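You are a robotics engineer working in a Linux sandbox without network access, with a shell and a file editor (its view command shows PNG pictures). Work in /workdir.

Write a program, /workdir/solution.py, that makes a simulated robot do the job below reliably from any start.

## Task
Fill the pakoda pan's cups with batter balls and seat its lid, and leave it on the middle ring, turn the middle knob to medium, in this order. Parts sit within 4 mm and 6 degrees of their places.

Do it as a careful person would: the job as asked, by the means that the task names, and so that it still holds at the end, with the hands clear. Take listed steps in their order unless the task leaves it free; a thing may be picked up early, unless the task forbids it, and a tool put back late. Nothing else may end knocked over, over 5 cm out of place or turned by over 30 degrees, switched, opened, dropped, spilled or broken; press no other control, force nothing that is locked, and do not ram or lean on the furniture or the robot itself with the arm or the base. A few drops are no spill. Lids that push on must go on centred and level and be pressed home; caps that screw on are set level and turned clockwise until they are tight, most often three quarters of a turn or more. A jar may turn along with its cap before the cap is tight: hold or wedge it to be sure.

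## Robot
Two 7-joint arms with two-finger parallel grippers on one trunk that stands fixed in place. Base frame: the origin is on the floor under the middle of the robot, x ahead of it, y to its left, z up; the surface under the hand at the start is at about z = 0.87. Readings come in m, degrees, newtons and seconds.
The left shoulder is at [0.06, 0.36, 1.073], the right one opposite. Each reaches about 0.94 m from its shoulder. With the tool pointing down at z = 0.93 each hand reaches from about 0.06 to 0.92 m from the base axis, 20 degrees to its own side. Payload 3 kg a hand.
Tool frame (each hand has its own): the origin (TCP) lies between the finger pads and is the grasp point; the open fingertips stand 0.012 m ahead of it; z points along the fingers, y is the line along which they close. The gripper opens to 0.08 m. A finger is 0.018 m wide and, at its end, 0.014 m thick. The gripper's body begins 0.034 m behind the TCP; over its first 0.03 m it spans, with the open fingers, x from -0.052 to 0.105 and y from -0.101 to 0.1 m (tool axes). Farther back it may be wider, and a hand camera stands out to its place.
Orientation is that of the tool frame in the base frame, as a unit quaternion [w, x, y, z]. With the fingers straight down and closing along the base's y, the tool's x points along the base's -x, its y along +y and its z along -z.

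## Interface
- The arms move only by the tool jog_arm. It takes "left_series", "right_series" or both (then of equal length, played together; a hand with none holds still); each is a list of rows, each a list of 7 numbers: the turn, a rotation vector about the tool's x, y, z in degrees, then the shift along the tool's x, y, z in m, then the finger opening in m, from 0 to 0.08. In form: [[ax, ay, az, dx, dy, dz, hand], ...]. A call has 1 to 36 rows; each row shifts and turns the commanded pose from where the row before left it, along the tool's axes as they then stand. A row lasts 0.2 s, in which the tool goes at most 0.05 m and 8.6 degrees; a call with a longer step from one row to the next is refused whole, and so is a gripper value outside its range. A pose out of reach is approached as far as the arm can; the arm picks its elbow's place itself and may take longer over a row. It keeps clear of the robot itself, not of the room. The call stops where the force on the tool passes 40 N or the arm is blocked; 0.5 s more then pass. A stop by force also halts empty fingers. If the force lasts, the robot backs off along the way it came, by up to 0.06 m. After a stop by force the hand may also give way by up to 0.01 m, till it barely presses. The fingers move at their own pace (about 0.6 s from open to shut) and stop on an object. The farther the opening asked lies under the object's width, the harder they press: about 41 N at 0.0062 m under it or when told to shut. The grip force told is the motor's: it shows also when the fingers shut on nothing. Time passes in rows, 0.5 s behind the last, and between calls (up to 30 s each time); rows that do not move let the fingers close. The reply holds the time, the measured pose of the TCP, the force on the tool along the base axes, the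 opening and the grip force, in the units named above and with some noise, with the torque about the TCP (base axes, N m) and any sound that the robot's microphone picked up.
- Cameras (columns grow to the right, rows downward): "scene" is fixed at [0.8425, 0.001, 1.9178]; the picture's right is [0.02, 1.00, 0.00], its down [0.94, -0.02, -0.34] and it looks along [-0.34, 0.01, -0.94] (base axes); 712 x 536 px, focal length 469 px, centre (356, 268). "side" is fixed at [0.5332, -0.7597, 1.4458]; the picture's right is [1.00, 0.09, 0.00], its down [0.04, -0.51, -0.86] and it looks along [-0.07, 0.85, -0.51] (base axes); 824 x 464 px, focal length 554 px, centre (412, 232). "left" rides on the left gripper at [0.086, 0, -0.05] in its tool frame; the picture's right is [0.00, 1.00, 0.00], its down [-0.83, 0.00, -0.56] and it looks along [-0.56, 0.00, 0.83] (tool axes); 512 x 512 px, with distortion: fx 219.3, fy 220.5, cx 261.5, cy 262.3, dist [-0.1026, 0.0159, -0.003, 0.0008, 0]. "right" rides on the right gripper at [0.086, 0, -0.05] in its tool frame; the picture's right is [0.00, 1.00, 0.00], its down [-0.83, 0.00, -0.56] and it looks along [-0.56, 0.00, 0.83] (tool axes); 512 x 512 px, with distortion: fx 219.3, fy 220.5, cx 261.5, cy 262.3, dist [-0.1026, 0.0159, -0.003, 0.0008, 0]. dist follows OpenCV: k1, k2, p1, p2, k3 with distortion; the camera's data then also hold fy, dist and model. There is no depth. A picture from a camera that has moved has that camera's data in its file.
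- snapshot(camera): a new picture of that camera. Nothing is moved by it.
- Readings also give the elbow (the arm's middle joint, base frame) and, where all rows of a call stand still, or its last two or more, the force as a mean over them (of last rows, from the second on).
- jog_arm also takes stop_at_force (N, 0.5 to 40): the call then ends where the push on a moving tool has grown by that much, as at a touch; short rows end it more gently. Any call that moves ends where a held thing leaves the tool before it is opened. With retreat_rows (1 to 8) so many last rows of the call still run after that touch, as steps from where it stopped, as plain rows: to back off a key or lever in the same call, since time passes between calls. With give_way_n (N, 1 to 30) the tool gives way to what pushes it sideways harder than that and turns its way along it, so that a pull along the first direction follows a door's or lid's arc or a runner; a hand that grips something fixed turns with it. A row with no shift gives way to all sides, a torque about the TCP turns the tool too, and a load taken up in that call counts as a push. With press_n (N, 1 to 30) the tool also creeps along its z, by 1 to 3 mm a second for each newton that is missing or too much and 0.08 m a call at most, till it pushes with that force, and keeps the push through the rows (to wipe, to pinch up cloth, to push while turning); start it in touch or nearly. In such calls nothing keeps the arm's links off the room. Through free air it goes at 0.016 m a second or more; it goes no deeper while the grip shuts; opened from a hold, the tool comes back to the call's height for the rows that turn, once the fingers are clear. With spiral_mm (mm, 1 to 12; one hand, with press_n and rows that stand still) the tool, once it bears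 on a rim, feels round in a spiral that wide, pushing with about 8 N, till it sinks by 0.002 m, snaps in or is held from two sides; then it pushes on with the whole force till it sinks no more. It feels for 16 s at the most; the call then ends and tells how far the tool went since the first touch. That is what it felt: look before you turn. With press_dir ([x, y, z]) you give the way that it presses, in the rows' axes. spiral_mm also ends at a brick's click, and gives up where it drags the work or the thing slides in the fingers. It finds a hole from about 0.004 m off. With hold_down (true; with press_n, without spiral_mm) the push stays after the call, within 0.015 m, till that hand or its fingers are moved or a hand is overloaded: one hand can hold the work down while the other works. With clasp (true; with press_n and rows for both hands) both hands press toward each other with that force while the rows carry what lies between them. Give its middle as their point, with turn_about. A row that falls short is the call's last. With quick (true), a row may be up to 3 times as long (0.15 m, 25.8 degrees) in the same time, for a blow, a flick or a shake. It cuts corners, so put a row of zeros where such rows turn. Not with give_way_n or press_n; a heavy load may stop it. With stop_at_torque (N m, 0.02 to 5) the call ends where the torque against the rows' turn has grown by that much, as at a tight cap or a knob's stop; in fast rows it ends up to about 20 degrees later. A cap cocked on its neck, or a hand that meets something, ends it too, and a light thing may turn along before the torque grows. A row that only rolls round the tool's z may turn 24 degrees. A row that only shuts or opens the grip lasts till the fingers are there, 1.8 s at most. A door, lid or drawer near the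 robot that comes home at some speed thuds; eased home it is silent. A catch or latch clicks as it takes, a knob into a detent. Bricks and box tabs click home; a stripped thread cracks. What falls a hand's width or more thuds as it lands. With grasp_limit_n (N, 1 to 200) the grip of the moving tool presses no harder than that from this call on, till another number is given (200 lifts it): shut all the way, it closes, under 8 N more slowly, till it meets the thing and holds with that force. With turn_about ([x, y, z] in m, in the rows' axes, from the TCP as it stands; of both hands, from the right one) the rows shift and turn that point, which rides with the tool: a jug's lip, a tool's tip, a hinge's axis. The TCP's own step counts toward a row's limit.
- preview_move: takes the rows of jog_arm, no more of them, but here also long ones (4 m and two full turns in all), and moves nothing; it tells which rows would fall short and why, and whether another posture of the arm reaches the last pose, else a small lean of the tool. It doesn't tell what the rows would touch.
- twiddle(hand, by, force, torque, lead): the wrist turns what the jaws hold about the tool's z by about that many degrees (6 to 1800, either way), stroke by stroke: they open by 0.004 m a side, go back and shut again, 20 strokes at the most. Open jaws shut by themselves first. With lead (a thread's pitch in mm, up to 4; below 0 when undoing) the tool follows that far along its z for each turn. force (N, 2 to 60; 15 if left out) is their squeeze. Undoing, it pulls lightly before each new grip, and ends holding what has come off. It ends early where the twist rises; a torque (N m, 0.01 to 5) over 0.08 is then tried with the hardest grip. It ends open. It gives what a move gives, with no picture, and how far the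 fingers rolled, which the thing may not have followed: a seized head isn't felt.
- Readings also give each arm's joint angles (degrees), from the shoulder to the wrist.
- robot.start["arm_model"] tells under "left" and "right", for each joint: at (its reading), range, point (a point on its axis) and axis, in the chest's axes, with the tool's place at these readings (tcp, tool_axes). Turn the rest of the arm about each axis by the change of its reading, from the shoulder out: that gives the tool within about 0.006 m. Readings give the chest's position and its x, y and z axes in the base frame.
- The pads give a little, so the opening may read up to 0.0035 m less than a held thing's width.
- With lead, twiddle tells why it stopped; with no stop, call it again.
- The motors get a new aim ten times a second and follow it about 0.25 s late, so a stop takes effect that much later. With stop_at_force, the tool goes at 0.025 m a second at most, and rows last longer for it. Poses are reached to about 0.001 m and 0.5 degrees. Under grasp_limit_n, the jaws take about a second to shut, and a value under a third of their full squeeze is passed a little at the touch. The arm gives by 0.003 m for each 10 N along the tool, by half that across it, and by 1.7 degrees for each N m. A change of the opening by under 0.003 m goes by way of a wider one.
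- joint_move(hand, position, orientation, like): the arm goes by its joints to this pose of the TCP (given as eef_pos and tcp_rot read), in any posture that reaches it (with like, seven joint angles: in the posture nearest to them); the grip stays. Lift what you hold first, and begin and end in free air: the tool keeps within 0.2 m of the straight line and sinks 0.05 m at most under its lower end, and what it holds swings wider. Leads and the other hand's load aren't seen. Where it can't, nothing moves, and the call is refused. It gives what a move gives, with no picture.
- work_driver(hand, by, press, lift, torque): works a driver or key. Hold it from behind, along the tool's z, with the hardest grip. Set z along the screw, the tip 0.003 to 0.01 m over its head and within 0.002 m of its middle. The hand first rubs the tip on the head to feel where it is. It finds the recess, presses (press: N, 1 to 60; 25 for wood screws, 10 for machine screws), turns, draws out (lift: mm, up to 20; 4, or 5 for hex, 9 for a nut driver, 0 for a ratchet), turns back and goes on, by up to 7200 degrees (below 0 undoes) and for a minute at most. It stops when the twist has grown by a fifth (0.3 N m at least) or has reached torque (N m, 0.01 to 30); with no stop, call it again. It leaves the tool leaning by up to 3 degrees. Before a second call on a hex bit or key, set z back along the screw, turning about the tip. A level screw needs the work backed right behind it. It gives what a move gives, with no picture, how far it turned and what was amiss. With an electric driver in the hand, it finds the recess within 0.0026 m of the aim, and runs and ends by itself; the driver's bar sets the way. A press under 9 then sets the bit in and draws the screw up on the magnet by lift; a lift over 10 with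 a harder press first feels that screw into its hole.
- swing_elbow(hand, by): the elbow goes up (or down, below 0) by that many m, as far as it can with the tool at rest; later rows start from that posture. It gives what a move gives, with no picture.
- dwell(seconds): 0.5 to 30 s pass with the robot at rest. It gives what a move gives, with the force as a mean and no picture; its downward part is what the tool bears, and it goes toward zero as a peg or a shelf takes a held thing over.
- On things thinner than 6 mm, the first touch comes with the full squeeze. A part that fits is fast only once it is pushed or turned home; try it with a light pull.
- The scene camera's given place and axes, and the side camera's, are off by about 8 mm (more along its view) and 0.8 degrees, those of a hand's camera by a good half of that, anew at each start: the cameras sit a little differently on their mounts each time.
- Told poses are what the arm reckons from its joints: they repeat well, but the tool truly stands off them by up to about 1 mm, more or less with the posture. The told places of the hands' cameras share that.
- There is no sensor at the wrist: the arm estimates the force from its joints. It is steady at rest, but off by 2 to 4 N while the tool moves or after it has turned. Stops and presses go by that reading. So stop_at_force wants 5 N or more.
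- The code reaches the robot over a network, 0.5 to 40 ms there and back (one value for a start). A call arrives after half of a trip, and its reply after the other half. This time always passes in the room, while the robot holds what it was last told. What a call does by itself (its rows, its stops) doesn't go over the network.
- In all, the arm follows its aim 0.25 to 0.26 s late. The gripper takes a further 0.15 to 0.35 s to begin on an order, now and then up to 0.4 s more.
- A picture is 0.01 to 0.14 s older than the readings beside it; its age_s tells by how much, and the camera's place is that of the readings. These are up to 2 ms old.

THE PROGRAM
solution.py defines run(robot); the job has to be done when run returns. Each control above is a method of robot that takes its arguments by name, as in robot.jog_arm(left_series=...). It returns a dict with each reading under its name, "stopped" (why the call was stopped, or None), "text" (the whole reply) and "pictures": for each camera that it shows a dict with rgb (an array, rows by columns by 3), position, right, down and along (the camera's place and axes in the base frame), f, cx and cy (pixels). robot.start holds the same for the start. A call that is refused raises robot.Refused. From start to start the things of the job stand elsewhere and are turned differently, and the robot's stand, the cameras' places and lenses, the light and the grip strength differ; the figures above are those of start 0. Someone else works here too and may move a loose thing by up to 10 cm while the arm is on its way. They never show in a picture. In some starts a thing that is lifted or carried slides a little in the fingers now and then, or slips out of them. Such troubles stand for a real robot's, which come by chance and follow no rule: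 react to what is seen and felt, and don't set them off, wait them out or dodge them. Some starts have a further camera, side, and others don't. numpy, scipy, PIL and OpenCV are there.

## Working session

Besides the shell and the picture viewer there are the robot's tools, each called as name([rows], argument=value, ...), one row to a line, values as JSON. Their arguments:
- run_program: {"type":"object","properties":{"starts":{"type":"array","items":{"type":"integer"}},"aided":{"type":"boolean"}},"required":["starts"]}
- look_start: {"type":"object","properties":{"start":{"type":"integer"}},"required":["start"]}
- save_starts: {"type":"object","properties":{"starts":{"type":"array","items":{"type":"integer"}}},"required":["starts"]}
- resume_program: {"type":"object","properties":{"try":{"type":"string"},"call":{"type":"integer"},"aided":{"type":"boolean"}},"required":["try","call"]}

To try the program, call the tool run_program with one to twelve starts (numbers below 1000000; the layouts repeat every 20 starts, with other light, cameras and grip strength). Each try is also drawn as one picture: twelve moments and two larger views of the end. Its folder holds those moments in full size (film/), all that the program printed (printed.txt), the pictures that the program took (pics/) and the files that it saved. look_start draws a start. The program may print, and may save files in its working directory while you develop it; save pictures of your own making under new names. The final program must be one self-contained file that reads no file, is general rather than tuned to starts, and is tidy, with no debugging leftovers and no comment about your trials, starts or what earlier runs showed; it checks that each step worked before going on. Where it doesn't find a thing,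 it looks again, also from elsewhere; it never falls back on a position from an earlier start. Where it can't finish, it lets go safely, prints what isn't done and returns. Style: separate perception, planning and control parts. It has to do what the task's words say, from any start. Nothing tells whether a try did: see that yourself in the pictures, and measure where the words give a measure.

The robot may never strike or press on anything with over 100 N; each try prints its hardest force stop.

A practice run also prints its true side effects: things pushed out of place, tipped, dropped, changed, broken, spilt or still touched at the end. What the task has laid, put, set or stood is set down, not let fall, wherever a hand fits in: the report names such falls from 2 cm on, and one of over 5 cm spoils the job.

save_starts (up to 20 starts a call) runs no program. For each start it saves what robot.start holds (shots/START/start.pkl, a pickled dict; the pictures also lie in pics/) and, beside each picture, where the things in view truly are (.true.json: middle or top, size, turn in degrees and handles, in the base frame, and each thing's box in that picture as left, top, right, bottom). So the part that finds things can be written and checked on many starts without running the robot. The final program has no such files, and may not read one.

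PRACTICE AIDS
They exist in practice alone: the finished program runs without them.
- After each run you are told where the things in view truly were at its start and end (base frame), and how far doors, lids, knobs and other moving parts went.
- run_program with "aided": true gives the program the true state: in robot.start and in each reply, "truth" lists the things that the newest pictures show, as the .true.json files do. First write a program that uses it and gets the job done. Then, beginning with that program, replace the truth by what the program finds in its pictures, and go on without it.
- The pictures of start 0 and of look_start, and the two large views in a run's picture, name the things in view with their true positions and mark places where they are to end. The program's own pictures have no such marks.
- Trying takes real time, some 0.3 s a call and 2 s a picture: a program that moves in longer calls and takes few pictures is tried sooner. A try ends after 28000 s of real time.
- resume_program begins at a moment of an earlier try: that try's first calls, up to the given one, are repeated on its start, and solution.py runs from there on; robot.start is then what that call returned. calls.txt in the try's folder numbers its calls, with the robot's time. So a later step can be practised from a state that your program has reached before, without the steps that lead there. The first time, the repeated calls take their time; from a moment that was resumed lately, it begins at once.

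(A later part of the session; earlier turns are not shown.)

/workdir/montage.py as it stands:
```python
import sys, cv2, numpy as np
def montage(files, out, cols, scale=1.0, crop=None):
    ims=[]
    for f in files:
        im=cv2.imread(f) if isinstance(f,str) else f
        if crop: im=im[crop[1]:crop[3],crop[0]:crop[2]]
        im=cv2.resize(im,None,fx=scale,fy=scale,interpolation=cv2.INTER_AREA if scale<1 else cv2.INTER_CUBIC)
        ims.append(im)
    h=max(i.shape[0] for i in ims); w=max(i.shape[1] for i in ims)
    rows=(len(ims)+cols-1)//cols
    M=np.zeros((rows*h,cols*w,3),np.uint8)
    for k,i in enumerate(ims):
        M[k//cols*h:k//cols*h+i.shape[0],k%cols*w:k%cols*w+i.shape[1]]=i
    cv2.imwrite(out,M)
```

```bash
cd /workdir && cat src/3_finders.py src/4_planning.py
```

```text
def find(views, outline, around, reach, yaws=(0.0,), cell=0.002, free=None, least=0.5):
    """Where the views show an outline, or None if they don't."""
    free = free or ("xyt" if len(yaws) > 1 else "xy")
    place = refine(views, outline, scan(views, outline, around, reach, yaws, cell), free)
    return place if agreement(views, outline, place) >= least else None


def yaws_near(yaw, spread, step=2.0):
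    return yaw + np.arange(-spread, spread + step / 2, step)


def find_at_any_height(view, outline, around, reach, yaws):
    """As find, for a thing that may stand on something else, or a camera whose mount error is unknown."""
    rough = scan([view], outline, around, reach, yaws, cell=0.003)
    tries = [find([view], outline, rough.foot + lift * UP, 0.02, yaws_near(rough.yaw, 4), free="xyzt")
             for lift in np.linspace(-0.021, 0.021, 7)]
    return max(filter(None, tries), key=lambda place: agreement([view], outline, place), default=None)


def find_frying_pan(views, around, reach):
    bowl = find(views, FRYING_PAN, around, reach)
    if bowl is None:
        return None
    return max((Place(bowl.foot, yaw) for yaw in np.arange(-180, 180, 0.5)),
               key=lambda place: agreement(views, FRYING_HANDLE, place))


def find_lid(view, around, reach):
    """Roughly where the lid lies, be it on the tray, on the pan or partly on each."""
    tries = [find([view], LID, around + lift * UP, reach, free="xyz", least=0.35) for lift in (0, 0.01, 0.02, 0.03)]
    return max(filter(None, tries), key=lambda place: agreement([view], LID, place), default=None)


def lid_is_seated(views, pan):
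    seat = pan.foot + PAN_PLATE * UP
    band = find(views, LID_BAND, seat, 0.006, cell=0.001, least=0.75)
    return band is not None and apart(band.foot, seat) < 0.0032


def beyond_tray(points, tray):
    """How far points lie outside the tray's rim; negative inside it."""
    return (np.abs(tray.to_own(points)[..., :2]) - TRAY_HALF).max(axis=-1)


def plate_colour(view, pan):
    """The colour of the pan's plate between the cups."""
    spots = [radius * heading(angle) + PAN_PLATE * UP
             for angle in range(0, 360, 60) for radius in np.linspace(0.066, 0.080, 8)]
    return np.median(view.nearest(view.rgb, view.project(pan.to_base(spots))), axis=0)


def colour_gains(views, pan):
    plate = np.median([plate_colour(view, pan) for view in views], axis=0)
    return PAN_COLOUR * plate[1] / plate


def is_batter(rgb):
    return rgb[..., :2].min(axis=-1) - rgb[..., 2] > 0.11 * (rgb[..., :2].mean(axis=-1) + 40)


def ball_rays(view, z):
    """The lines of sight to round yellow blobs that would have a ball's size at about this height."""
    size = view.focal[0] * BALL_RADIUS / (view.eye[2] - z)
    brush = cv2.getStructuringElement(cv2.MORPH_ELLIPSE, (2 * int(0.2 * size) + 1,) * 2)
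    blobs = ndimage.binary_fill_holes(ndimage.binary_closing(is_batter(view.balanced) & view.clear, brush))
    depth = ndimage.distance_transform_edt(blobs)
    border = np.argwhere(depth == 1)[:, ::-1]
    rays = []
    while depth.max() > 0.4 * size:
        _, radius, _, middle = cv2.minMaxLoc(depth)
        cv2.circle(depth, middle, int(1.5 * radius) + 1, 0, cv2.FILLED)
        rim = view.rays(border[apart(border, middle) < 1.5 * radius + 1])
        axis = np.linalg.lstsq(rim, np.ones(len(rim)), rcond=None)[0]
        ray = axis / np.linalg.norm(axis)
        radii = np.linalg.norm(np.cross(rim, ray), axis=1) * (z - view.eye[2]) / ray[2]
        if len(rim) > 3.5 * radius and 0.7 < radii.mean() / BALL_RADIUS < 1.35:
            rays.append(ray)
    return np.reshape(rays, (-1, 3))


def find_balls(view, z):
    """The balls in view, taken to lie at this height."""
    rays = ball_rays(view, z)
    return view.eye + rays * (z - view.eye[2]) / rays[:, 2:]


def triangulate_ball(first, rough, second):
    """The middle of the ball that the first view showed at a rough place, if the second one agrees."""
    sight = (rough - first.eye) / np.linalg.norm(rough - first.eye)
    for ray in ball_rays(second, rough[2]):
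        lengths = np.linalg.lstsq(np.c_[sight, -ray], second.eye - first.eye, rcond=None)[0]
        ends = np.array([first.eye + lengths[0] * sight, second.eye + lengths[1] * ray])
        if np.linalg.norm(ends[0] - ends[1]) < 0.007 and -0.014 < ends[1, 2] - rough[2] < 0.035:
            return ends[1]
    return None


def shows_batter(view, pan, point):
    """Whether a ball lies at a point in the pan. The oil there is yellow too, but dark, and its glints are white."""
    disc = np.vstack([circle(radius, 0.006)[:, :3] for radius in (0.004, 0.008, 0.011, 0.014)])
    colours = view.nearest(view.balanced, view.project(point + disc))
    return (is_batter(colours) & (colours[:, 1] > 1.8 * plate_colour(view, pan)[1])).mean() > 0.55


def empty_cups(view, pan):
    return [cup for cup, seat in enumerate(pan.to_base(CUP_SEATS)) if not shows_batter(view, pan, seat)]


def support_shift(before, after, ring):
    """How far the ring's loose wire support has moved between two views from the same side."""
    bars = SUPPORT_FRAME[SUPPORT_FRAME[:, 0] < -0.11]
    across = np.c_[bars[:, 3:], np.zeros(len(bars))]
    strips = ring + bars[:, None, :3] + across[:, None] * np.linspace(-0.006, 0.006, 9)[:, None]

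    def pattern(view, shift):
        light = view.colours(view.project(strips + shift)).mean(axis=2)
        light -= light.mean(axis=1, keepdims=True)
        return light / (np.linalg.norm(light, axis=1, keepdims=True) + 10)

    known = pattern(before, 0)
    shifts = np.array(list(product(range(-40, 41), range(-15, 16), [0]))) / 1000
    return max(shifts, key=lambda shift: (known * pattern(after, shift)).sum())


def find_middle_knob(view, around, reach):
    """The middle of the row of knobs, if each of the five is plainly there."""
    row = find([view], KNOB_ROW, around, reach, yaws_near(0, 10, 1))
    return row if row and all(agreement([view], knob, row) > 0.45 for knob in np.split(KNOB_ROW, 5)) else None


def read_pointer(view, knob):
    """The bearing of the white mark on a knob, or None if there is none to see."""
    steps = np.arange(-0.0145, 0.0146, 0.0005)
    spots = np.dstack([*np.meshgrid(steps, steps), np.full((len(steps),) * 2, KNOB_HEIGHT)])
    light = view.colours(view.project(knob.foot + spots)).mean(axis=2)
    inside = apart(spots, 0) <= steps[-1]
    dark, bright = np.percentile(light[inside], (50, 98))
    count, labels, sizes, _ = cv2.connectedComponentsWithStats((inside & (light > (dark + bright) / 2)).astype(np.uint8))
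    if count < 2 or bright < dark + 40:
        return None
    mark = spots[labels == 1 + sizes[1:, cv2.CC_STAT_AREA].argmax()]
    middle = mark.mean(axis=0)
    length = np.linalg.svd(mark - middle, full_matrices=False)[2][0]
    pointer = wrap(bearing(length), 180, about=bearing(middle))
    return pointer if abs(pointer - bearing(middle)) < 20 else None


# ======================================================================================= planning

SIDES = {"left": 1, "right": -1}
SHOULDERS = {hand: np.array([0.06, 0.36 * side, 1.073]) for hand, side in SIDES.items()}
FULL_STRETCH, FULL_FOLD = 0.712, 0.285
WRIST_BACK, WRIST_ASIDE = 0.207, 0.088
CAMERA = np.array([0.086, 0.0, -0.05])
GRIPPER_BODY = np.array(list(product((-0.03, 0.03), np.linspace(-0.102, 0.102, 15), (-0.034, -0.07)))
                        + list(product((-0.052, 0.07, 0.09, 0.105), (-0.02, 0.02), (-0.034,))))
GRIPPER = np.vstack([GRIPPER_BODY, [[0.0, y, 0.012] for y in (-0.045, 0.0, 0.045)]])
TRAVEL_Z = COUNTER_Z + 0.16
BALL_OPENING = 0.048
SLIDE_LAG = 0.0022
LID_GRIP = LID_HEIGHT - 0.006

Hold = namedtuple("Hold", "hand lean tilt")
Carry = namedtuple("Carry", "holds landing")


def reachable(hand, pose, spare=0.0):
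    """Whether the wrist lies within the arm's length of the shoulder."""
    tool_z = pose.axes[:, 2]
    wrist = pose.point - WRIST_BACK * tool_z - SHOULDERS[hand]
    across = np.linalg.norm(np.cross(wrist, tool_z), axis=-1)
    return np.hypot(wrist @ tool_z, across - WRIST_ASIDE) <= FULL_STRETCH - spare


def within_reach(hand, pose):
    """The pose, drawn back toward the shoulder as far as that is needed."""
    while not reachable(hand, pose, spare=0.004) and apart(pose.point, SHOULDERS[hand]) > 0.3:
        pose = pose.shifted(0.005 * heading(bearing(SHOULDERS[hand] - pose.point)))
    return pose


def from_above(hand, point, yaw):
    """Fingers down at a point; near the shoulder the hand leans out, as the arm can't fold that far."""
    lean = np.arcsin(np.clip((FULL_FOLD - apart(point, SHOULDERS[hand])) / WRIST_BACK, 0, 0.5))
    hinge = heading(bearing(point - SHOULDERS[hand]) + 90)
    return Pose(point, Rotation.from_rotvec(lean * hinge).as_matrix() @ Pose.down(point, yaw).axes)


def viewpoint(hand, target, distance, yaw, lean, sight=27.0):
    """A pose that shows the target, sight degrees off the fingers' line; it leans if need be to reach."""
    axes = Pose.down(target, yaw, lean).axes
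    offset = -CAMERA - distance * turn("y", -sight) @ UP
    hinge = heading(bearing(target - SHOULDERS[hand]) - 90)
    for tilt in range(0, 46, 3):
        leaning = Rotation.from_rotvec(tilt * hinge, degrees=True).as_matrix() @ axes
        pose = Pose(target + leaning @ offset, leaning)
        if reachable(hand, pose, spare=0.012):
            break
    return pose


def camera_over(hand, target, height, yaw, lean=-18.0):
    return viewpoint(hand, target, height, yaw, lean, sight=-lean)


def frying_pan_gap(pose, frying_pan):
    """How far a gripper keeps from the frying pan. The pose may hold many points."""
    if frying_pan is None:
        return np.full(pose.point.shape[:-1], np.inf)
    points = frying_pan.to_own(pose.point[..., None, :] + GRIPPER @ pose.axes.T)
    bowl = np.hypot((apart(points, 0) - FRYING_PAN_RADIUS).clip(0), (points[..., 2] - FRYING_PAN_HEIGHT).clip(0))
    root, length = FRYING_HANDLE_AXIS[0], FRYING_HANDLE_AXIS[1] - FRYING_HANDLE_AXIS[0]
    share = ((points - root) @ length / (length @ length)).clip(0, 1)
    handle = np.linalg.norm(points - root - share[..., None] * length, axis=-1) - FRYING_HANDLE_RADIUS
    return np.minimum(bowl, handle).min(axis=-1)


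def ball_grasp(hand, ball, others, scene):
    """The grasp of a ball that leaves the open fingers the most room."""
    point = ball + 0.009 * UP
    on_pan = apart(ball, scene.pan.foot) < PAN_RADIUS
    if on_pan:
        point[2] = max(point[2], scene.pan.foot[2] + PAN_PLATE + 0.014)
    discs = [(other, BALL_RADIUS + 0.003) for other in others]
    discs += [(scene.pan.to_base([0, side * 0.105, 0]), 0.035) for side in (-1, 1)]
    fingers = [[x, side * (BALL_OPENING / 2 + y), 0] for side in (-1, 1) for x in (-0.009, 0.009) for y in (0, 0.018)]

    def merit(yaw):
        pose = from_above(hand, point, yaw)
        tips = pose.to_base(fingers)
        gaps = [apart(tips, centre) - radius for centre, radius in discs]
        gaps.append((apart(tips, scene.pan.foot) - PAN_RADIUS) * (-1 if on_pan else 1) - 0.004)
        gaps.append(beyond_tray(tips, scene.tray) * np.sign(beyond_tray(ball, scene.tray)) - 0.004)
        headroom = pose.to_base(GRIPPER_BODY)[:, 2].min() - point[2] - 0.008
        room = min(np.min(gaps), headroom, frying_pan_gap(pose, scene.frying_pan) - 0.01, 0.012)
        return room - 1e-5 * abs(yaw + 20 * SIDES[hand]) - (not reachable(hand, pose.at_height(TRAVEL_Z)))

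    return from_above(hand, point, max(-SIDES[hand] * np.arange(-45, 135, 5), key=merit))


def cup_yaw(hand, pan, cup):
    """The turn at which the fingers stand between the neighbours of a cup."""
    if cup == 0:
        return wrap(pan.yaw + 30, 60, about=-30 * SIDES[hand])
    return wrap(pan.yaw + bearing(CUPS[cup]), 180, about=-50 * SIDES[hand])


def lid_grasp(lid, yaw):
    """Fingers at the lid's knob, along its axis if it is plainly tilted."""
    stance = Place(lid.foot, 0.0, lid.tilt) if np.hypot(*lid.tilt) > 2 else Place(lid.foot, 0.0)
    return Pose(lid.to_base(LID_GRIP * UP), stance.axes @ Pose.down(lid.foot, yaw).axes)


def handle_grasp(hold, pan):
    """Fingers across a handle's width, the camera outward. A tilt away from the robot gains reach."""
    side = SIDES[hold.hand]
    axes = turn("z", pan.yaw) @ turn("y", -hold.tilt) @ Pose.down(pan.foot, -90 * side, hold.lean).axes
    pads = pan.to_base([0, side * (0.110 + 0.00025 * hold.lean), HANDLE_HEIGHT - 0.0003 * (13 - hold.tilt)])
    return Pose(pads - 0.005 * axes[:, 2], axes)


def handle_approach(hold, pan, height):
    return handle_grasp(hold, pan).shifted(height * turn("z", pan.yaw) @ turn("y", -hold.tilt) @ UP)


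def nose_up(pose, pan):
    """A handle grasp that tips the pan's far edge up, over the tips of the wires that it slides toward."""
    roll = Rotation.from_rotvec(5 * heading(pan.yaw - 90), degrees=True).as_matrix()
    return Pose(pan.foot + roll @ (pose.point - pan.foot) + 0.005 * UP, roll @ pose.axes)


def holds_of(hand):
    """A hand's ways to hold a handle, the surest first."""
    leans = (0, -10) if hand == "left" else (20,)
    return [Hold(hand, lean, tilt) for tilt in (0, 5, 9, 13) for lean in leans]


def can_hold(hold, pan, frying_pan, lifts):
    """Whether the hand fits at the handle and reaches there and at the given shifts from there."""
    pose = handle_grasp(hold, pan)
    reached = [reachable(hold.hand, pose.shifted(lift)) for lift in [0 * UP, *lifts]]
    return np.all(reached, axis=0) & (frying_pan_gap(pose, frying_pan) > 0.010)


ABOVE_LANDING = np.array([-0.02, 0.0, 0.088])


def plan_carry(ring, frying_pan):
    """How both hands hold the pan, and the place nearest the ring's middle where they can set it down."""
    shifts = np.array(list(product(np.arange(-0.075, 0.001, 0.005), np.arange(-0.04, 0.021, 0.005), [0.0])))
    best_cost, best = np.inf, None
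    for yaw in range(-30, 21, 5):
        landings = Place(ring + shifts, yaw)
        fits = {hold: can_hold(hold, landings, frying_pan, [0.035 * UP, ABOVE_LANDING])
                for hand in SIDES for hold in holds_of(hand)}
        for left, right in product(holds_of("left"), holds_of("right")):
            costs = apart(shifts, 0) + 0.0001 * (left.tilt ** 2 + right.tilt ** 2 + abs(yaw) - left.lean)
            costs[~(fits[left] & fits[right])] = np.inf
            if costs.min() < best_cost:
                best_cost, best = costs.min(), Carry((left, right), Place(ring + shifts[costs.argmin()], yaw))
    return best


def plan_slide(hand, pan, ring, frying_pan):
    """A hold, and the least turned place on the ring's middle to which one hand can slide the pan.

    The place lies a little past the middle, as the pan lags behind a hand that pushes it crosswise.
    """
    crosswise = heading(pan.yaw)
    aim = ring + SLIDE_LAG * crosswise * (crosswise @ (ring - pan.foot)) / apart(ring, pan.foot)
    options = sorted(product(holds_of(hand), range(0, 61, 5)), key=lambda option: (max(option[0].tilt, 5), option[1]))
    for hold, change in options:
        goal = Place(aim, pan.yaw + change * SIDES[hand])
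        if can_hold(hold, pan, frying_pan, [0.025 * UP]) and can_hold(hold, goal, frying_pan, [0.035 * UP]):
            return hold, goal
    return None
```

```bash
cd /workdir && cat src/5_control.py src/6_scene.py
```

```text
# ======================================================================================== control


class Failed(Exception):
    """A step could not be done."""


class Arms:
    """Moves the hands through poses and keeps the newest readings."""

    def __init__(self, robot):
        self.robot = robot
        self.readings = robot.start
        self.openings = {hand: min(self.width(hand), 0.08) for hand in SIDES}
        self.aims = {hand: self.pose(hand) for hand in SIDES}

    def pose(self, hand):
        w, x, y, z = self.readings[f"{hand}_tcp_rot"]
        return Pose(np.array(self.readings[f"{hand}_eef_pos"]), Rotation.from_quat([x, y, z, w]).as_matrix())

    def width(self, hand):
        return self.readings[f"{hand}_width"]

    def holds(self, hand, width, slack=0.006):
        return abs(self.width(hand) - width) < slack

    def grip(self, hands, opening, force=200):
        self.openings.update(dict.fromkeys(hands, opening))
        series = {f"{hand}_series": [[0.0] * 6 + [opening]] for hand in hands}
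        self.readings = self.robot.jog_arm(**series, grasp_limit_n=force)

    def move(self, paths, step=0.045, bound=False, **options):
        """Take each hand through its poses, together. Tells whether nothing stopped them.

        A free hand sets out from where it is; a bound one, which what it grips may have pulled
        aside, sets out from its last aim so that no strain builds up.
        """
        if not bound:
            self.aims.update({hand: self.pose(hand) for hand in paths})
        rows = self._rows(paths, step)
        for first in range(0, len(next(iter(rows.values()))), 36):
            series = {f"{hand}_series": rows[hand][first:first + 36] for hand in rows}
            self.readings = self.robot.jog_arm(**series, **options)
            if self.readings["stopped"] or "out of reach" in self.readings["text"]:
                self.aims.update({hand: self.pose(hand) for hand in paths})
                return False
        self.aims.update({hand: poses[-1] for hand, poses in paths.items()})
        return True

    def feel(self, paths, force=6):
        """Move slowly, stopping at a touch. Gives the distance that is left to go."""
        self.move(paths, step=0.005, stop_at_force=force)
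        return max(np.linalg.norm(self.pose(hand).point - poses[-1].point) for hand, poses in paths.items())

    def travel(self, hand, pose, z=TRAVEL_Z):
        """Go to a pose by way of a height that clears what stands about."""
        here = self.pose(hand)
        corners = [end.at_height(max(end.point[2], z)) for end in (here, pose)]
        path = [within_reach(hand, corner) for corner in corners] + [pose]
        if not self.move({hand: path}) and self.readings["stopped"]:
            raise Failed(f"the {hand} arm was stopped on its way: {self.readings['stopped']}")

    def carry(self, hand, pose, **options):
        """Lift what the hand holds to the height of a pose, then go there."""
        here = self.pose(hand)
        return self.move({hand: [here.at_height(max(here.point[2], pose.point[2])), pose]}, **options)

    def _rows(self, paths, step):
        """The rows along the paths: the point, the wrist's turn and the fingers' lean each go straight."""
        def coordinates(hand, pose):
            lean = Rotation.align_vectors([pose.axes[:, 2]], [-UP])[0]
            yaw = bearing(-lean.inv().apply(pose.axes[:, 0]))
            return [*pose.point, *lean.as_rotvec(degrees=True), wrap(yaw, about=-70 * SIDES[hand])]

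        corners = np.array([[coordinates(hand, pose) for pose in [self.aims[hand], *poses]]
                            for hand, poses in paths.items()])
        legs = np.diff(corners, axis=1)
        effort = np.maximum(np.linalg.norm(legs[..., :3], axis=2) / step, np.linalg.norm(legs[..., 3:], axis=2) / 7)
        counts = np.ceil(effort.max(axis=0)).astype(int).clip(1)
        rows = {}
        for hand, line in zip(paths, corners):
            stops = np.vstack([line[:1]] + [np.linspace(a, b, n + 1)[1:] for a, b, n in zip(line, line[1:], counts)])
            stops = np.vstack([stops, stops[-1], stops[-1]])
            turns = (Rotation.from_rotvec(stops[:, 3:6], degrees=True)
                     * Rotation.from_euler("z", stops[:, 6:], degrees=True) * Rotation.from_matrix(FINGERS_DOWN))
            rows[hand] = np.c_[(turns[:-1].inv() * turns[1:]).as_rotvec(degrees=True),
                               turns[:-1].inv().apply(np.diff(stops[:, :3], axis=0)),
                               np.full(len(stops) - 1, self.openings[hand])].tolist()
        return rows


# ======================================================================================== the job

ANY_HALF_TURN = np.arange(-90.0, 90.0, 3.0)
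LOOK_AROUND = np.array([[0, 0, 0], [0, 0.12, 0.03], [0, -0.12, 0.03], [0.08, 0, 0.06], [-0.08, 0, 0.06]])
MOVED_AT_MOST = 0.14

Sighting = namedtuple("Sighting", "point view pose")


class Scene:
    """Where the things are. It takes the hands' cameras to where they can find that out."""

    def __init__(self, robot, arms):
        self.robot, self.arms = robot, arms
        self.cameras = dict.fromkeys(SIDES, Camera())
        self.pan = self.lid = self.tray = self.knob = self.ring = self.frying_pan = None
        self.bare_hob = None
        self.empty_cups = []

    def look(self, hand, pose=None):
        if pose is not None:
            self.arms.travel(hand, within_reach(hand, pose))
        picture = self.robot.snapshot(camera=hand)["pictures"][hand]
        return View(picture, self.arms.pose(hand), self.arms.width(hand), self.cameras[hand])

    def search(self, name, hand, pose, finder):
        """What finder makes of the view from a pose, or else from the places around it."""
        for shift in LOOK_AROUND:
            found = finder(self.look(hand, pose.shifted(shift)))
            if found is not None:
                return found
        raise Failed(f"the {name} is nowhere to be seen")

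    def park(self, hand):
        y = 0.0 if self.tray is None else self.tray.foot[1]
        self.arms.travel(hand, Pose.down([0.42, SIDES[hand] * max(0.5, 0.42 + SIDES[hand] * y), 1.2]))

    def survey(self):
        self.park("right")
        overview = self.calibrate("left")
        self.lid = find([overview], LID, self.pan.foot, (0.25, 0.5))
        if self.lid is None:
            self.lid = self.search("lid", "left", self.overview("left"),
                                   lambda view: find_lid(view, self.pan.foot, (0.3, 0.6)))
        self.find_frying_pan()
        self.park("left")
        self.calibrate("right")
        counter = self.pan.foot - TRAY_FLOOR * UP
        self.tray = self.search("tray", "right", viewpoint("right", counter, 0.42, 0, -20),
                                lambda view: find([view], TRAY, counter, (0.1, 0.3), yaws_near(0, 45, 1), 0.005))

    @staticmethod
    def overview(hand):
        return Pose.down([0.45, 0.05 + 0.22 * SIDES[hand], COUNTER_Z + 0.33], lean=-15)

    def calibrate(self, hand):
        """Find the pan, and from several views of it the camera's mount error. Gives the widest view."""
        def from_afar(view):
            place = find_at_any_height(view, EMPTY_PAN, np.array([0.5, 0.05, COUNTER_Z]), (0.25, 0.5), ANY_HALF_TURN)
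            return place and ([view], [place])

        for _ in range(4):
            views, places = self.search("pan", hand, self.overview(hand), from_afar)
            for distance, yaw, lean in ((0.19, -40, -5), (0.16, 25, -34), (0.21, 60, 10), (0.18, 125, -10)):
                view = self.look(hand, viewpoint(hand, places[0].foot, distance, -SIDES[hand] * yaw, lean))
                place = find_at_any_height(view, EMPTY_PAN, places[0].foot, 0.03, yaws_near(places[0].yaw, 4))
                if place is None:
                    break
                views, places = [view] + views, [place] + places
            else:
                mount, pan = calibrate(views, EMPTY_PAN, places)
                if all(agreement([view], EMPTY_PAN, pan) > 0.6 for view in views):
                    self.cameras[hand], self.pan = Camera(mount, colour_gains(views, pan)), pan
                    return views[-1]
        raise Failed(f"the views of the {hand} camera don't agree on where the pan is")

    def find_frying_pan(self):
        """Look over the hob for the frying pan that the hands have to keep clear of, if there is one."""
        hob = self.pan.foot + [0.35, 0.15, RING_HEIGHT - TRAY_FLOOR]
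        try:
            self.frying_pan = self.search("frying pan", "left", viewpoint("left", hob, 0.40, 0, -10),
                                          lambda view: find_frying_pan([view], hob, (0.2, 0.35)))
        except Failed:
            self.frying_pan = None

    def find_pan(self, hand, outline=PAN):
        """Find the pan anew from above. Gives the view."""
        def finder(view):
            pan = (find([view], outline, self.pan.foot, 0.006, yaws_near(self.pan.yaw, 4), least=0.65)
                   or find_at_any_height(view, outline, self.pan.foot, MOVED_AT_MOST, yaws_near(self.pan.yaw, 90, 3)))
            return pan and (pan, view)

        for _ in range(3):
            before = self.pan.foot
            self.pan, view = self.search("pan", hand, viewpoint(hand, before, 0.23, -20 * SIDES[hand], -25), finder)
            if apart(self.pan.foot, before) < 0.03:
                break
        return view

    def find_empty_cups(self, hand):
        view = self.find_pan(hand)
        self.empty_cups = empty_cups(view, self.pan)
        return self.empty_cups

    def track_pan(self, view):
        """Whether a close view shows the pan where it was; its place is then brought up to date."""
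        pan = find([view], PAN, self.pan.foot, 0.006, yaws_near(self.pan.yaw, 2), least=0.4)
        self.pan = pan or self.pan
        return pan is not None

    def ball_z(self):
        return self.tray.foot[2] + TRAY_FLOOR + BALL_HALF_HEIGHT

    def loose_balls(self, view):
        """The batter balls on and about the tray that sit in no cup."""
        def at_level(ball, z):
            return view.eye + (ball - view.eye) * (z - view.eye[2]) / (ball[2] - view.eye[2])

        def loose(ball):
            seats = self.pan.to_base(CUP_SEATS)
            in_pan = at_level(ball, seats[0, 2])
            if apart(in_pan, self.pan.foot) < PAN_RADIUS:
                in_cup = apart(np.delete(seats, self.empty_cups, axis=0), in_pan) < 0.018
                return shows_batter(view, self.pan, in_pan) and not in_cup.any()
            frying = self.frying_pan
            if frying and apart(at_level(ball, frying.foot[2] + 0.02), frying.foot) < FRYING_PAN_RADIUS:
                return False
            return beyond_tray(ball, self.tray) < 0.25 and ball[0] > self.tray.foot[0] - 0.2

        return [ball for ball in find_balls(view, self.ball_z()) if loose(ball)]

    def find_loose_balls(self, hand):
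        spot = self.tray.to_base([0, 0.25 * SIDES[hand], 0])
        balls = self.search("next batter ball", hand, viewpoint(hand, spot, 0.34, 0, -22),
                            lambda view: self.loose_balls(view) or None)
        return sorted(balls, key=lambda ball: apart(ball, self.pan.foot))

    def find_lid(self, hand, yaw):
        """Find the lid in two views, ending with the fingers above its knob. Tells whether it is seated."""
        def finder(view):
            lid = find_lid(view, at_height(self.lid.foot, self.pan.foot[2]), 2 * MOVED_AT_MOST)
            return lid and (lid, view)

        for _ in range(5):
            before = self.lid.foot
            self.lid, above = self.search("lid", hand, camera_over(hand, before, 0.27, yaw), finder)
            if apart(self.lid.foot, before) > 0.04:
                continue
            views = [above, self.look(hand, from_above(hand, self.lid.foot + (LID_HEIGHT + 0.04) * UP, yaw))]
            lid = refine_by_contrast(views, LID, self.lid, shift=15, tilt=14)
            if all(agreement([view], LID, lid) > 0.45 for view in views):
                self.lid = lid
                pan = find(views, PAN, at_height(lid.foot, self.pan.foot[2]), 0.01, yaws_near(self.pan.yaw, 90, 3))
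                self.pan = pan or self.pan
                return pan is not None and lid_is_seated(views, pan)
        raise Failed("the views of the lid don't agree")

    def find_ring(self, hand):
        """The middle ring: the top of the wire support over the big burner."""
        def finder(view):
            burner = find([view], BURNER, hob, 0.2, least=0.55)
            return burner and Sighting(burner.foot, view, self.arms.pose(hand))

        hob = self.tray.foot + [0.42, 0.0, RING_HEIGHT]
        for _ in range(2):
            self.bare_hob = self.search("middle ring", hand, viewpoint(hand, hob, 0.33, -30 * SIDES[hand], -15), finder)
            self.ring = self.bare_hob.point
            if apart(self.ring, hob) < 0.07:
                break
            hob = self.ring

    def find_pan_on_hob(self, hand):
        """Find the pan, and the ring under it anew, from where the bare ring was seen. Gives the view."""
        def finder(view):
            pan = find([view], COVERED_PAN, self.ring, MOVED_AT_MOST, yaws_near(self.pan.yaw, 90, 3), least=0.4)
            return pan and (pan, view)

        self.pan, view = self.search("pan with its lid", hand, self.bare_hob.pose, finder)
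        self.ring = self.bare_hob.point + support_shift(self.bare_hob.view, view, self.bare_hob.point)
        return view

    def find_knob(self, hand):
        """The middle one of the hob's five knobs."""
        panel = self.tray.foot + [0.18, -0.2, PANEL_HEIGHT]
        self.knob = self.search("row of knobs", hand, viewpoint(hand, panel, 0.32, 0, -25),
                                lambda view: find_middle_knob(view, panel, (0.12, 0.25)))

    def read_knob(self, hand):
        """How far the knob is turned from off; its place is measured closely on the way."""
        def finder(view):
            knob = find([view], KNOB, self.knob.foot, 0.008, (self.knob.yaw,), cell=0.001)
            pointer = knob and read_pointer(view, knob)
            return None if pointer is None else (knob, pointer)

        pose = camera_over(hand, self.knob.foot, 0.15, 0)
        self.knob, pointer = self.search("knob's pointer", hand, pose, finder)
        return wrap(pointer - self.knob.yaw - 90, about=90)
```

```bash
cd /workdir && cat src/7_job.py; cat dev/record.py dev/ed.py dev/lib.py
```

```text
MEDIUM = 130.0
LID_OPENING, HANDLE_OPENING, KNOB_OPENING = 0.06, 0.064, 0.048


class Cook:
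    """The steps of the job. Each looks before it acts, checks what came of it and tries again."""

    def __init__(self, robot):
        self.arms = Arms(robot)
        self.scene = Scene(robot, self.arms)

    # ---- batter balls

    def fill_cups(self, hand="right"):
        scene = self.scene
        for _ in range(14):
            if not scene.find_empty_cups(hand):
                return scene.park(hand)
            for ball in scene.find_loose_balls(hand):
                if scene.empty_cups and self.pick_ball(hand, ball) and not self.place_ball(hand):
                    break
        raise Failed("some cups are still empty")

    def pick_ball(self, hand, expected):
        arms, scene = self.arms, self.scene
        arms.openings[hand] = BALL_OPENING
        for _ in range(4):
            above = scene.look(hand, camera_over(hand, expected, 0.215, -20 * SIDES[hand]))
            loose = sorted(scene.loose_balls(above), key=lambda ball: apart(ball, expected))
            if not loose:
                return False
            moved, expected = apart(loose[0], expected), loose[0]
            if moved > 0.04:
                continue
            others = [ball for ball in find_balls(above, expected[2]) if apart(ball, expected) > 0.01]
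            grasp = ball_grasp(hand, expected, others, scene)
            arms.move({hand: [grasp.shifted(0.055 * UP)]})
            ball = triangulate_ball(above, expected, scene.look(hand))
            if ball is None:
                continue
            ball[2] = max(ball[2], scene.ball_z() - TRAY_FLOOR * (beyond_tray(ball, scene.tray) > 0))
            grasp = ball_grasp(hand, ball, others, scene)
            if arms.feel({hand: [grasp.shifted(0.03 * UP), grasp]}) < 0.005:
                arms.grip([hand], 0.0, force=10)
                if arms.holds(hand, BALL_WIDTH, slack=0.008):
                    return True
                arms.grip([hand], BALL_OPENING)
        return False

    def place_ball(self, hand):
        """Carry the held ball low over the pan and set it into an empty cup."""
        arms, scene = self.arms, self.scene
        carry_z = scene.pan.foot[2] + 0.067
        for _ in range(4):
            yaw = cup_yaw(hand, scene.pan, scene.empty_cups[0])
            lookout = Pose.down(at_height(scene.pan.foot + 0.05 * heading(yaw), carry_z), yaw)
            if not (arms.carry(hand, lookout) and arms.holds(hand, BALL_WIDTH, slack=0.012)):
                return False
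            if scene.track_pan(scene.look(hand)):
                break
            if not scene.find_empty_cups(hand):
                raise Failed("no cup is free for the ball in the hand")
        else:
            raise Failed("the pan isn't to be seen under the ball")
        cup = scene.empty_cups.pop(0)
        release = Pose.down(scene.pan.to_base(CUP_SEATS[cup]) + 0.017 * UP, cup_yaw(hand, scene.pan, cup))
        if not arms.move({hand: [release.at_height(carry_z)]}):
            return False
        arms.feel({hand: [release]})
        held = arms.holds(hand, BALL_WIDTH, slack=0.012)
        if held:
            arms.grip([hand], 0.041)
        arms.move({hand: [release.at_height(carry_z)]}, step=0.016)
        return held

    # ---- lid

    def seat_lid(self, hand="left"):
        yaw = 30 * SIDES[hand]
        for _ in range(7):
            self.arms.openings[hand] = LID_OPENING
            if self.scene.find_lid(hand, yaw):
                return
            if self.pick_lid(hand, yaw):
                self.put_lid(hand, yaw)
        raise Failed("the lid doesn't sit on the pan")

    def pick_lid(self, hand, yaw):
        grasp = lid_grasp(self.scene.lid, yaw)
        if self.arms.feel({hand: [grasp.shifted(-0.03 * grasp.axes[:, 2]), grasp]}) > 0.004:
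            return False
        self.arms.grip([hand], 0.0)
        if self.arms.holds(hand, 2 * LID_KNOB_RADIUS):
            return True
        self.arms.grip([hand], LID_OPENING)
        return False

    def put_lid(self, hand, yaw):
        """Carry the held lid low to the pan, see both in one view and press the lid home."""
        arms, scene = self.arms, self.scene
        carry_z = scene.pan.foot[2] + 0.048 + LID_GRIP
        for _ in range(4):
            lookout = Pose.down(at_height(scene.pan.foot + [0, 0.06 * SIDES[hand], 0], carry_z), yaw)
            arms.carry(hand, lookout, step=0.025)
            if not arms.holds(hand, 2 * LID_KNOB_RADIUS):
                return
            view = scene.look(hand)
            if scene.track_pan(view):
                break
            scene.find_pan(hand)
        else:
            raise Failed("the pan isn't to be seen under the lid")
        here = arms.pose(hand)
        held = refine_by_contrast([view], LID_BAND, Place(here.point - LID_GRIP * UP, 0.0), shift=12, tilt=0)
        held = refine([view], LID_BAND, held, reaches=(2, 2))
        scene.lid = Place(scene.pan.foot + PAN_PLATE * UP, 0.0)
        home = Pose.down(here.point + scene.lid.foot - held.foot - 0.0005 * UP, yaw)
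        if arms.move({hand: [home.at_height(carry_z)]}, step=0.02):
            arms.feel({hand: [home]}, force=9)
        arms.grip([hand], LID_OPENING)

    # ---- pan

    def move_pan(self):
        scene = self.scene
        scene.find_frying_pan()
        scene.park("left")
        scene.find_ring("right")
        carry = plan_carry(scene.ring, scene.frying_pan)
        if carry is None:
            raise Failed("the hands can't bring the pan to the middle ring")
        for _ in range(8):
            view = scene.find_pan("right", COVERED_PAN)
            scene.pan = Place(scene.pan.foot, wrap(scene.pan.yaw, 180))
            if not lid_is_seated([view], scene.pan):
                scene.park("right")
                self.seat_lid()
            elif abs(scene.pan.yaw) > 20:
                self.square_pan()
            elif self.take_handles(carry.holds) and self.carry_pan(carry):
                scene.park("left")
                return self.centre_pan("right")
            scene.park("left")
        raise Failed("the hands get no lasting hold of the pan's handles")

    def take_handles(self, holds):
        arms, pan = self.arms, self.scene.pan
        for hold in reversed(holds):
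            arms.openings[hold.hand] = HANDLE_OPENING
            arms.travel(hold.hand, within_reach(hold.hand, handle_approach(hold, pan, 0.075)))
        ways_down = {hold.hand: [handle_approach(hold, pan, 0.035), handle_grasp(hold, pan)] for hold in holds}
        if arms.feel(ways_down, force=9) < 0.004:
            arms.grip([hold.hand for hold in holds], 0.0)
            if all(arms.holds(hold.hand, HANDLE_WIDTH, slack=0.004) for hold in holds):
                return True
        self.leave_handles(holds)
        return False

    def leave_handles(self, holds):
        self.arms.grip([hold.hand for hold in holds], HANDLE_OPENING)
        self.arms.move({hold.hand: [handle_approach(hold, self.scene.pan, 0.035)] for hold in holds}, step=0.01)

    def lead_pan(self, holds, places, step, **options):
        """Take the held pan through places, in legs short enough to keep the hands on its handles."""
        stops = []
        for start, end in zip([self.scene.pan, *places], places):
            shares = np.linspace(0, 1, 2 + int(abs(end.yaw - start.yaw) / 4))[1:]
            stops += [Place(start.foot + share * (end.foot - start.foot), start.yaw + share * (end.yaw - start.yaw))
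                      for share in shares]
        paths = {hold.hand: [handle_grasp(hold, stop) for stop in stops] for hold in holds}
        done = self.arms.move(paths, step=step, bound=True, **options)
        self.scene.pan = places[-1]
        return done and all(self.arms.holds(hold.hand, HANDLE_WIDTH) for hold in holds)

    def square_pan(self):
        """Turn the pan where it stands, by its nearer handle, till each hand has a handle on its side."""
        pan = self.scene.pan
        hand, other = ("left", "right") if pan.yaw > 0 else ("right", "left")
        holds = [Hold(hand, 10, 0)]
        self.scene.park(other)
        if self.take_handles(holds):
            self.lead_pan(holds, [Place(pan.foot, 0.0)], step=0.004)
            self.leave_handles(holds)

    def carry_pan(self, carry):
        """Tells whether the pan came to the hob. If a hand loses it, it goes to the nearer end of its way."""
        arms, start, (holds, end) = self.arms, self.scene.pan, carry
        above = end.foot + ABOVE_LANDING
        way = [Place(at_height(start.foot, above[2]), start.yaw), Place(above, end.yaw), end.raised(0.035),
               end.raised(0.012)]
        if self.lead_pan(holds, [start.raised(0.015)], step=0.005) and self.lead_pan(holds, way, step=0.02):
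            self.lead_pan(holds, [end], step=0.002)
        else:
            middle = np.mean([arms.pose(hold.hand).point for hold in holds], axis=0) - HANDLE_HEIGHT * UP
            end = min(start, end, key=lambda place: apart(place.foot, middle))
            if any(arms.holds(hold.hand, HANDLE_WIDTH) for hold in holds):
                over = Place(at_height(end.foot, max(middle[2], end.foot[2])), end.yaw)
                arms.move({hold.hand: [handle_grasp(hold, over)] for hold in holds}, step=0.01)
                arms.feel({hold.hand: [handle_grasp(hold, end.raised(0 if arms.holds(hold.hand, HANDLE_WIDTH) else 0.03))]
                           for hold in holds}, force=20)
            self.scene.pan = end
        self.leave_handles(holds)
        return end is not start

    def centre_pan(self, hand, allowances=(0.0015, 0.0018, 0.002, 0.0025, 0.003, 0.0035)):
        """Slide the pan by one handle till a picture shows it on the ring's middle."""
        scene = self.scene
        for allowed in allowances:
            view = scene.find_pan_on_hob(hand)
            if not lid_is_seated([view], scene.pan):
                raise Failed("the lid has left its seat")
            if apart(scene.pan.foot, scene.ring) < allowed:
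                return
            slide = plan_slide(hand, scene.pan, scene.ring, scene.frying_pan)
            if slide is None:
                break
            hold, goal = slide
            if self.take_handles([hold]):
                far = apart(scene.pan.foot, goal.foot) > 0.02
                path = [nose_up(handle_grasp(hold, place), place) for place in (scene.pan, goal) if far]
                self.arms.move({hand: path + [handle_grasp(hold, goal)]}, step=0.002, bound=True)
                scene.pan = goal
                self.leave_handles([hold])
        raise Failed("the pan stands off the ring's middle")

    # ---- knob

    def set_knob(self, hand="right"):
        arms, scene = self.arms, self.scene
        arms.openings[hand] = KNOB_OPENING
        scene.find_knob(hand)
        for _ in range(5):
            missing = MEDIUM - scene.read_knob(hand)
            if abs(missing) < 3:
                return
            point = scene.knob.foot + 0.021 * UP
            yaw = wrap(scene.knob.yaw + MEDIUM - missing + 115, 180, about=-missing / 2)
            arms.move({hand: [Pose.down(point + lift * UP, yaw) for lift in (0.064, 0.03)]})
            if arms.feel({hand: [Pose.down(point, yaw)]}) < 0.004:
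                arms.grip([hand], 0.0, force=15)
                if arms.holds(hand, 2 * KNOB_RADIUS):
                    arms.move({hand: [Pose.down(point, yaw + missing)]}, bound=True)
                arms.grip([hand], KNOB_OPENING)
        raise Failed("the knob doesn't point to medium")

    # ---- the end

    def check_pan(self):
        self.centre_pan("right", allowances=(0.004, 0.002, 0.0025, 0.003, 0.0035))

    def withdraw(self):
        """Set down whatever the hands still hold, and take them away."""
        arms = self.arms
        laden = [hand for hand in SIDES if arms.openings[hand] == 0 and arms.width(hand) > 0.005]
        if laden:
            arms.feel({hand: [arms.pose(hand).at_height(COUNTER_Z + 0.025)] for hand in laden}, force=9)
        for hand in laden:
            arms.grip([hand], min(arms.width(hand) + 0.012, 0.08))
        for hand in SIDES:
            self.scene.park(hand)


def run(robot):
    cook = Cook(robot)
    steps = [("finding the things", cook.scene.survey),
             ("filling the cups with batter balls", cook.fill_cups),
             ("seating the lid", cook.seat_lid),
             ("setting the pan on the middle ring", cook.move_pan),
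             ("turning the middle knob to medium", cook.set_knob),
             ("seeing that the pan still stands on the ring", cook.check_pan)]
    for index, (_, step) in enumerate(steps):
        try:
            step()
        except (Failed, robot.Refused) as reason:
            print(f"Not done: {', '.join(name for name, _ in steps[index:])} ({reason}).")
            break
    try:
        cook.withdraw()
    except (Failed, robot.Refused) as reason:
        print(f"Not done: taking the hands clear ({reason}).")


# ---- development wrapper (not part of the final program)
import pickle, sys, traceback
np.set_printoptions(precision=4, suppress=True, linewidth=170)
_run = run
_LOG = open("log.txt", "w")
def L(*a): print(*a, file=_LOG, flush=True)
def _who():
    f = sys._getframe(2); n = []
    while f:
        if f.f_code.co_name not in ("<listcomp>", "<lambda>", "run", "look", "search", "move", "w", "<module>"): n.append(f.f_code.co_name)
        if f.f_code.co_name == "run": break
        f = f.f_back
    return "/".join(n[::-1])
class Rec:
    def __init__(s, r): s.r = r; s.start = r.start; s.Refused = r.Refused; s.last = r.start; s.shots = []; s.truth = r.start.get("truth", []); s.n = 0
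    def jog_arm(s, **k):
        o = s.last = s.r.jog_arm(**k); s.n += 1
        for h in ("left", "right"):
            if h + "_series" in k:
                L(s.n, "%.1f" % o["t"], _who(), h, len(k[h + "_series"]), o[h + "_eef_pos"], "F", o[h + "_force"], "w", o[h + "_width"], o[h + "_grasp_force"])
        if "_pan" in _who() and "travel" not in _who(): L("      ", [(t["name"][-4:], t.get("centre") or t.get("top"), t["yaw"], t.get("tilt")) for t in o.get("truth", []) if t["name"] in ("middle ring", "pakoda pan", "glass lid")])
        ex = {a: b for a, b in o.items() if not a.startswith(("left_", "right_", "left j", "right j", "chest", "text", "truth", "pic")) and a != "t" and b is not None}
        if ex: L("  !!", s.n, _who(), ex)
        return o
    def snapshot(s, camera):
        o = s.r.snapshot(camera=camera); s.n += 1; s.truth = o.get("truth", [])
        d = dict(o); d.update(cam=camera, tag=_who(), n=s.n, mount=_cook[0].scene.cameras[camera].mount, gains=_cook[0].scene.cameras[camera].gains, last={k: v for k, v in s.last.items() if k not in ("pictures", "truth")})
        d["pictures"] = {camera: dict(o["pictures"][camera])}
        d["pictures"][camera]["rgb"] = cv2.imencode(".png", d["pictures"][camera]["rgb"])[1]
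        L(s.n, "PIC", len(s.shots), d["tag"]); s.shots.append(d)
        return {"pictures": o["pictures"]}
_cook = []
def _err(name, p, foot=True):
    c = [t for t in _rec.truth if t["name"] == name]
    if not c: return ""
    g = lambda t: np.array(t.get("pivot") or t.get("top") or (t["centre"][:2] + [t["foot_top_z"][0]] if foot else t["centre"]))
    t = min(c, key=lambda t: apart(g(t), p))
    return "err %s yaw %s tilt %s" % (((p - g(t)) * 1000).round(1), t.get("yaw", t.get("now")), t.get("tilt"))
def _wrap(name, show):
    f = globals()[name]
    def w(*a, **k):
        o = f(*a, **k); L("   ", name, show(o, *a)); return o
    globals()[name] = w
_NAMES = dict(PAN="pakoda pan", EMPTY_PAN="pakoda pan", COVERED_PAN="pakoda pan", PAN_BODY="pakoda pan", LID="glass lid", LID_BAND="glass lid", KNOB="middle knob", KNOB_ROW="middle knob", BURNER="middle ring", TRAY="", FRYING_PAN="")
def _show_refine(o, views, outline, *a):
    n = [k for k in _NAMES if globals().get(k) is outline] or ["?"]
    return "%s %s %.1f %s %s" % (n[0], o.foot, o.yaw, [round(float(agreement([v], outline, o)), 2) for v in views], _err(_NAMES.get(n[0]), o.foot))
_wrap("refine", _show_refine); _wrap("refine_by_contrast", lambda o, *a: _show_refine(o, *a) + " est %s" % np.round(o.tilt, 1))
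_wrap("calibrate", lambda o, views, *a: "%s %s %s %.1f %s %s" % ((o[0][:3] * 1000).round(1), np.degrees(o[0][3:]).round(2), o[1].foot, o[1].yaw, _err("pakoda pan", o[1].foot), [round(float(agreement([v], EMPTY_PAN, o[1])), 2) for v in views]))
_wrap("triangulate_ball", lambda o, *a: o if o is None else "%s %s" % (o, _err("batter ball", o, False)))
_wrap("read_pointer", lambda o, v, k: "%s %s" % (o and wrap(o - 90, about=90), _err("middle knob", k.foot)))
for _n in ("empty_cups", "plan_carry", "plan_slide", "find_frying_pan", "support_shift", "lid_is_seated"): _wrap(_n, lambda o, *a: o)
_init = Cook.__init__
def _init2(self, robot): _init(self, robot); _cook.append(self)
Cook.__init__ = _init2
def run(robot):
    global _rec
    _rec = Rec(robot)
    try: _run(_rec)
    except Exception: traceback.print_exc(file=sys.stdout)
    pickle.dump(_rec.shots, open("shots.pkl", "wb"))
    print("calls", _rec.n, "pictures", len(_rec.shots), "t", _rec.last["t"])
    print("".join([l[:130].rstrip() + "\n" for l in open("log.txt") if "!!" in l][:4]), end="")
import glob
def ed(n,*pairs):
    f=glob.glob('/workdir/src/%d_*.py'%n)[0]; s=open(f).read()
    for a,b in zip(pairs[::2],pairs[1::2]):
        if isinstance(a,tuple):
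            i=s.index(a[0]); j=s.index(a[1],i) if a[1] else len(s); s=s[:i]+b+s[j:]
        else:
            assert s.count(a)==1,(s.count(a),a); s=s.replace(a,b)
    open(f,'w').write(s)
import glob,pickle,sys,json,time
sys.path.insert(0,'/workdir')
for _f in sorted(glob.glob('/workdir/src/[0-9]_*.py')): exec(compile(open(_f).read(),_f,'exec'))
from montage import montage
np.set_printoptions(precision=4, suppress=True, linewidth=170)
def pose_of(r,h):
    q=r[h+'_tcp_rot']; return Pose(np.array(r[h+'_eef_pos']),Rotation.from_quat([*q[1:],q[0]]).as_matrix())
def mk(s,mount=None):
    h=s['cam']; return View(s['pictures'][h],pose_of(s['last'],h),s['last'][h+'_width'],Camera(s.get('mount',np.zeros(6)) if mount is None else mount,s.get('gains',np.ones(3))))
def load(r,st='*'):
    S=pickle.load(open(glob.glob('/workdir/runs/%03d_*%s/shots.pkl'%(r,'' if st=='*' else 'start%d'%st))[0],'rb'))
    for s in S:
        p=s['pictures'][s['cam']]
        if p['rgb'].ndim<3: p['rgb']=cv2.imdecode(p['rgb'],1)
    if 'gains' not in S[0]:
        c=[s for s in S if s['cam']=='right' and 'calibrate' in s['tag']][-4:]
        t=tr(c[0]['truth'],'pakoda pan')[0]; m=[s for s in S if s['cam']=='right'][-1]['mount']
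        g=colour_gains([mk(s,m) for s in c],Place(np.array(t['centre'])-0.014*UP,t['yaw']+90))
        for s in S:
            if s['cam']=='right': s['gains']=g
    return S
def draw(v,items=(),k=2,text=''):
    im=v.rgb.copy(); im[~v.clear]=im[~v.clear]*[1,.6,.6]
    im=cv2.resize(np.clip(im,0,255).astype(np.uint8)[...,::-1],None,fx=k,fy=k,interpolation=cv2.INTER_CUBIC)
    for o,p in items:
        for u in v.project(p.to_base(o[:,:3])): cv2.circle(im,tuple(np.round(u*k+(k-1)/2).astype(int)),1,(0,255,0),-1)
    cv2.putText(im,text,(5,25),0,.8,(0,0,255),2)
    return im
def tr(T,n): return [t for t in T if t['name']==n]
```

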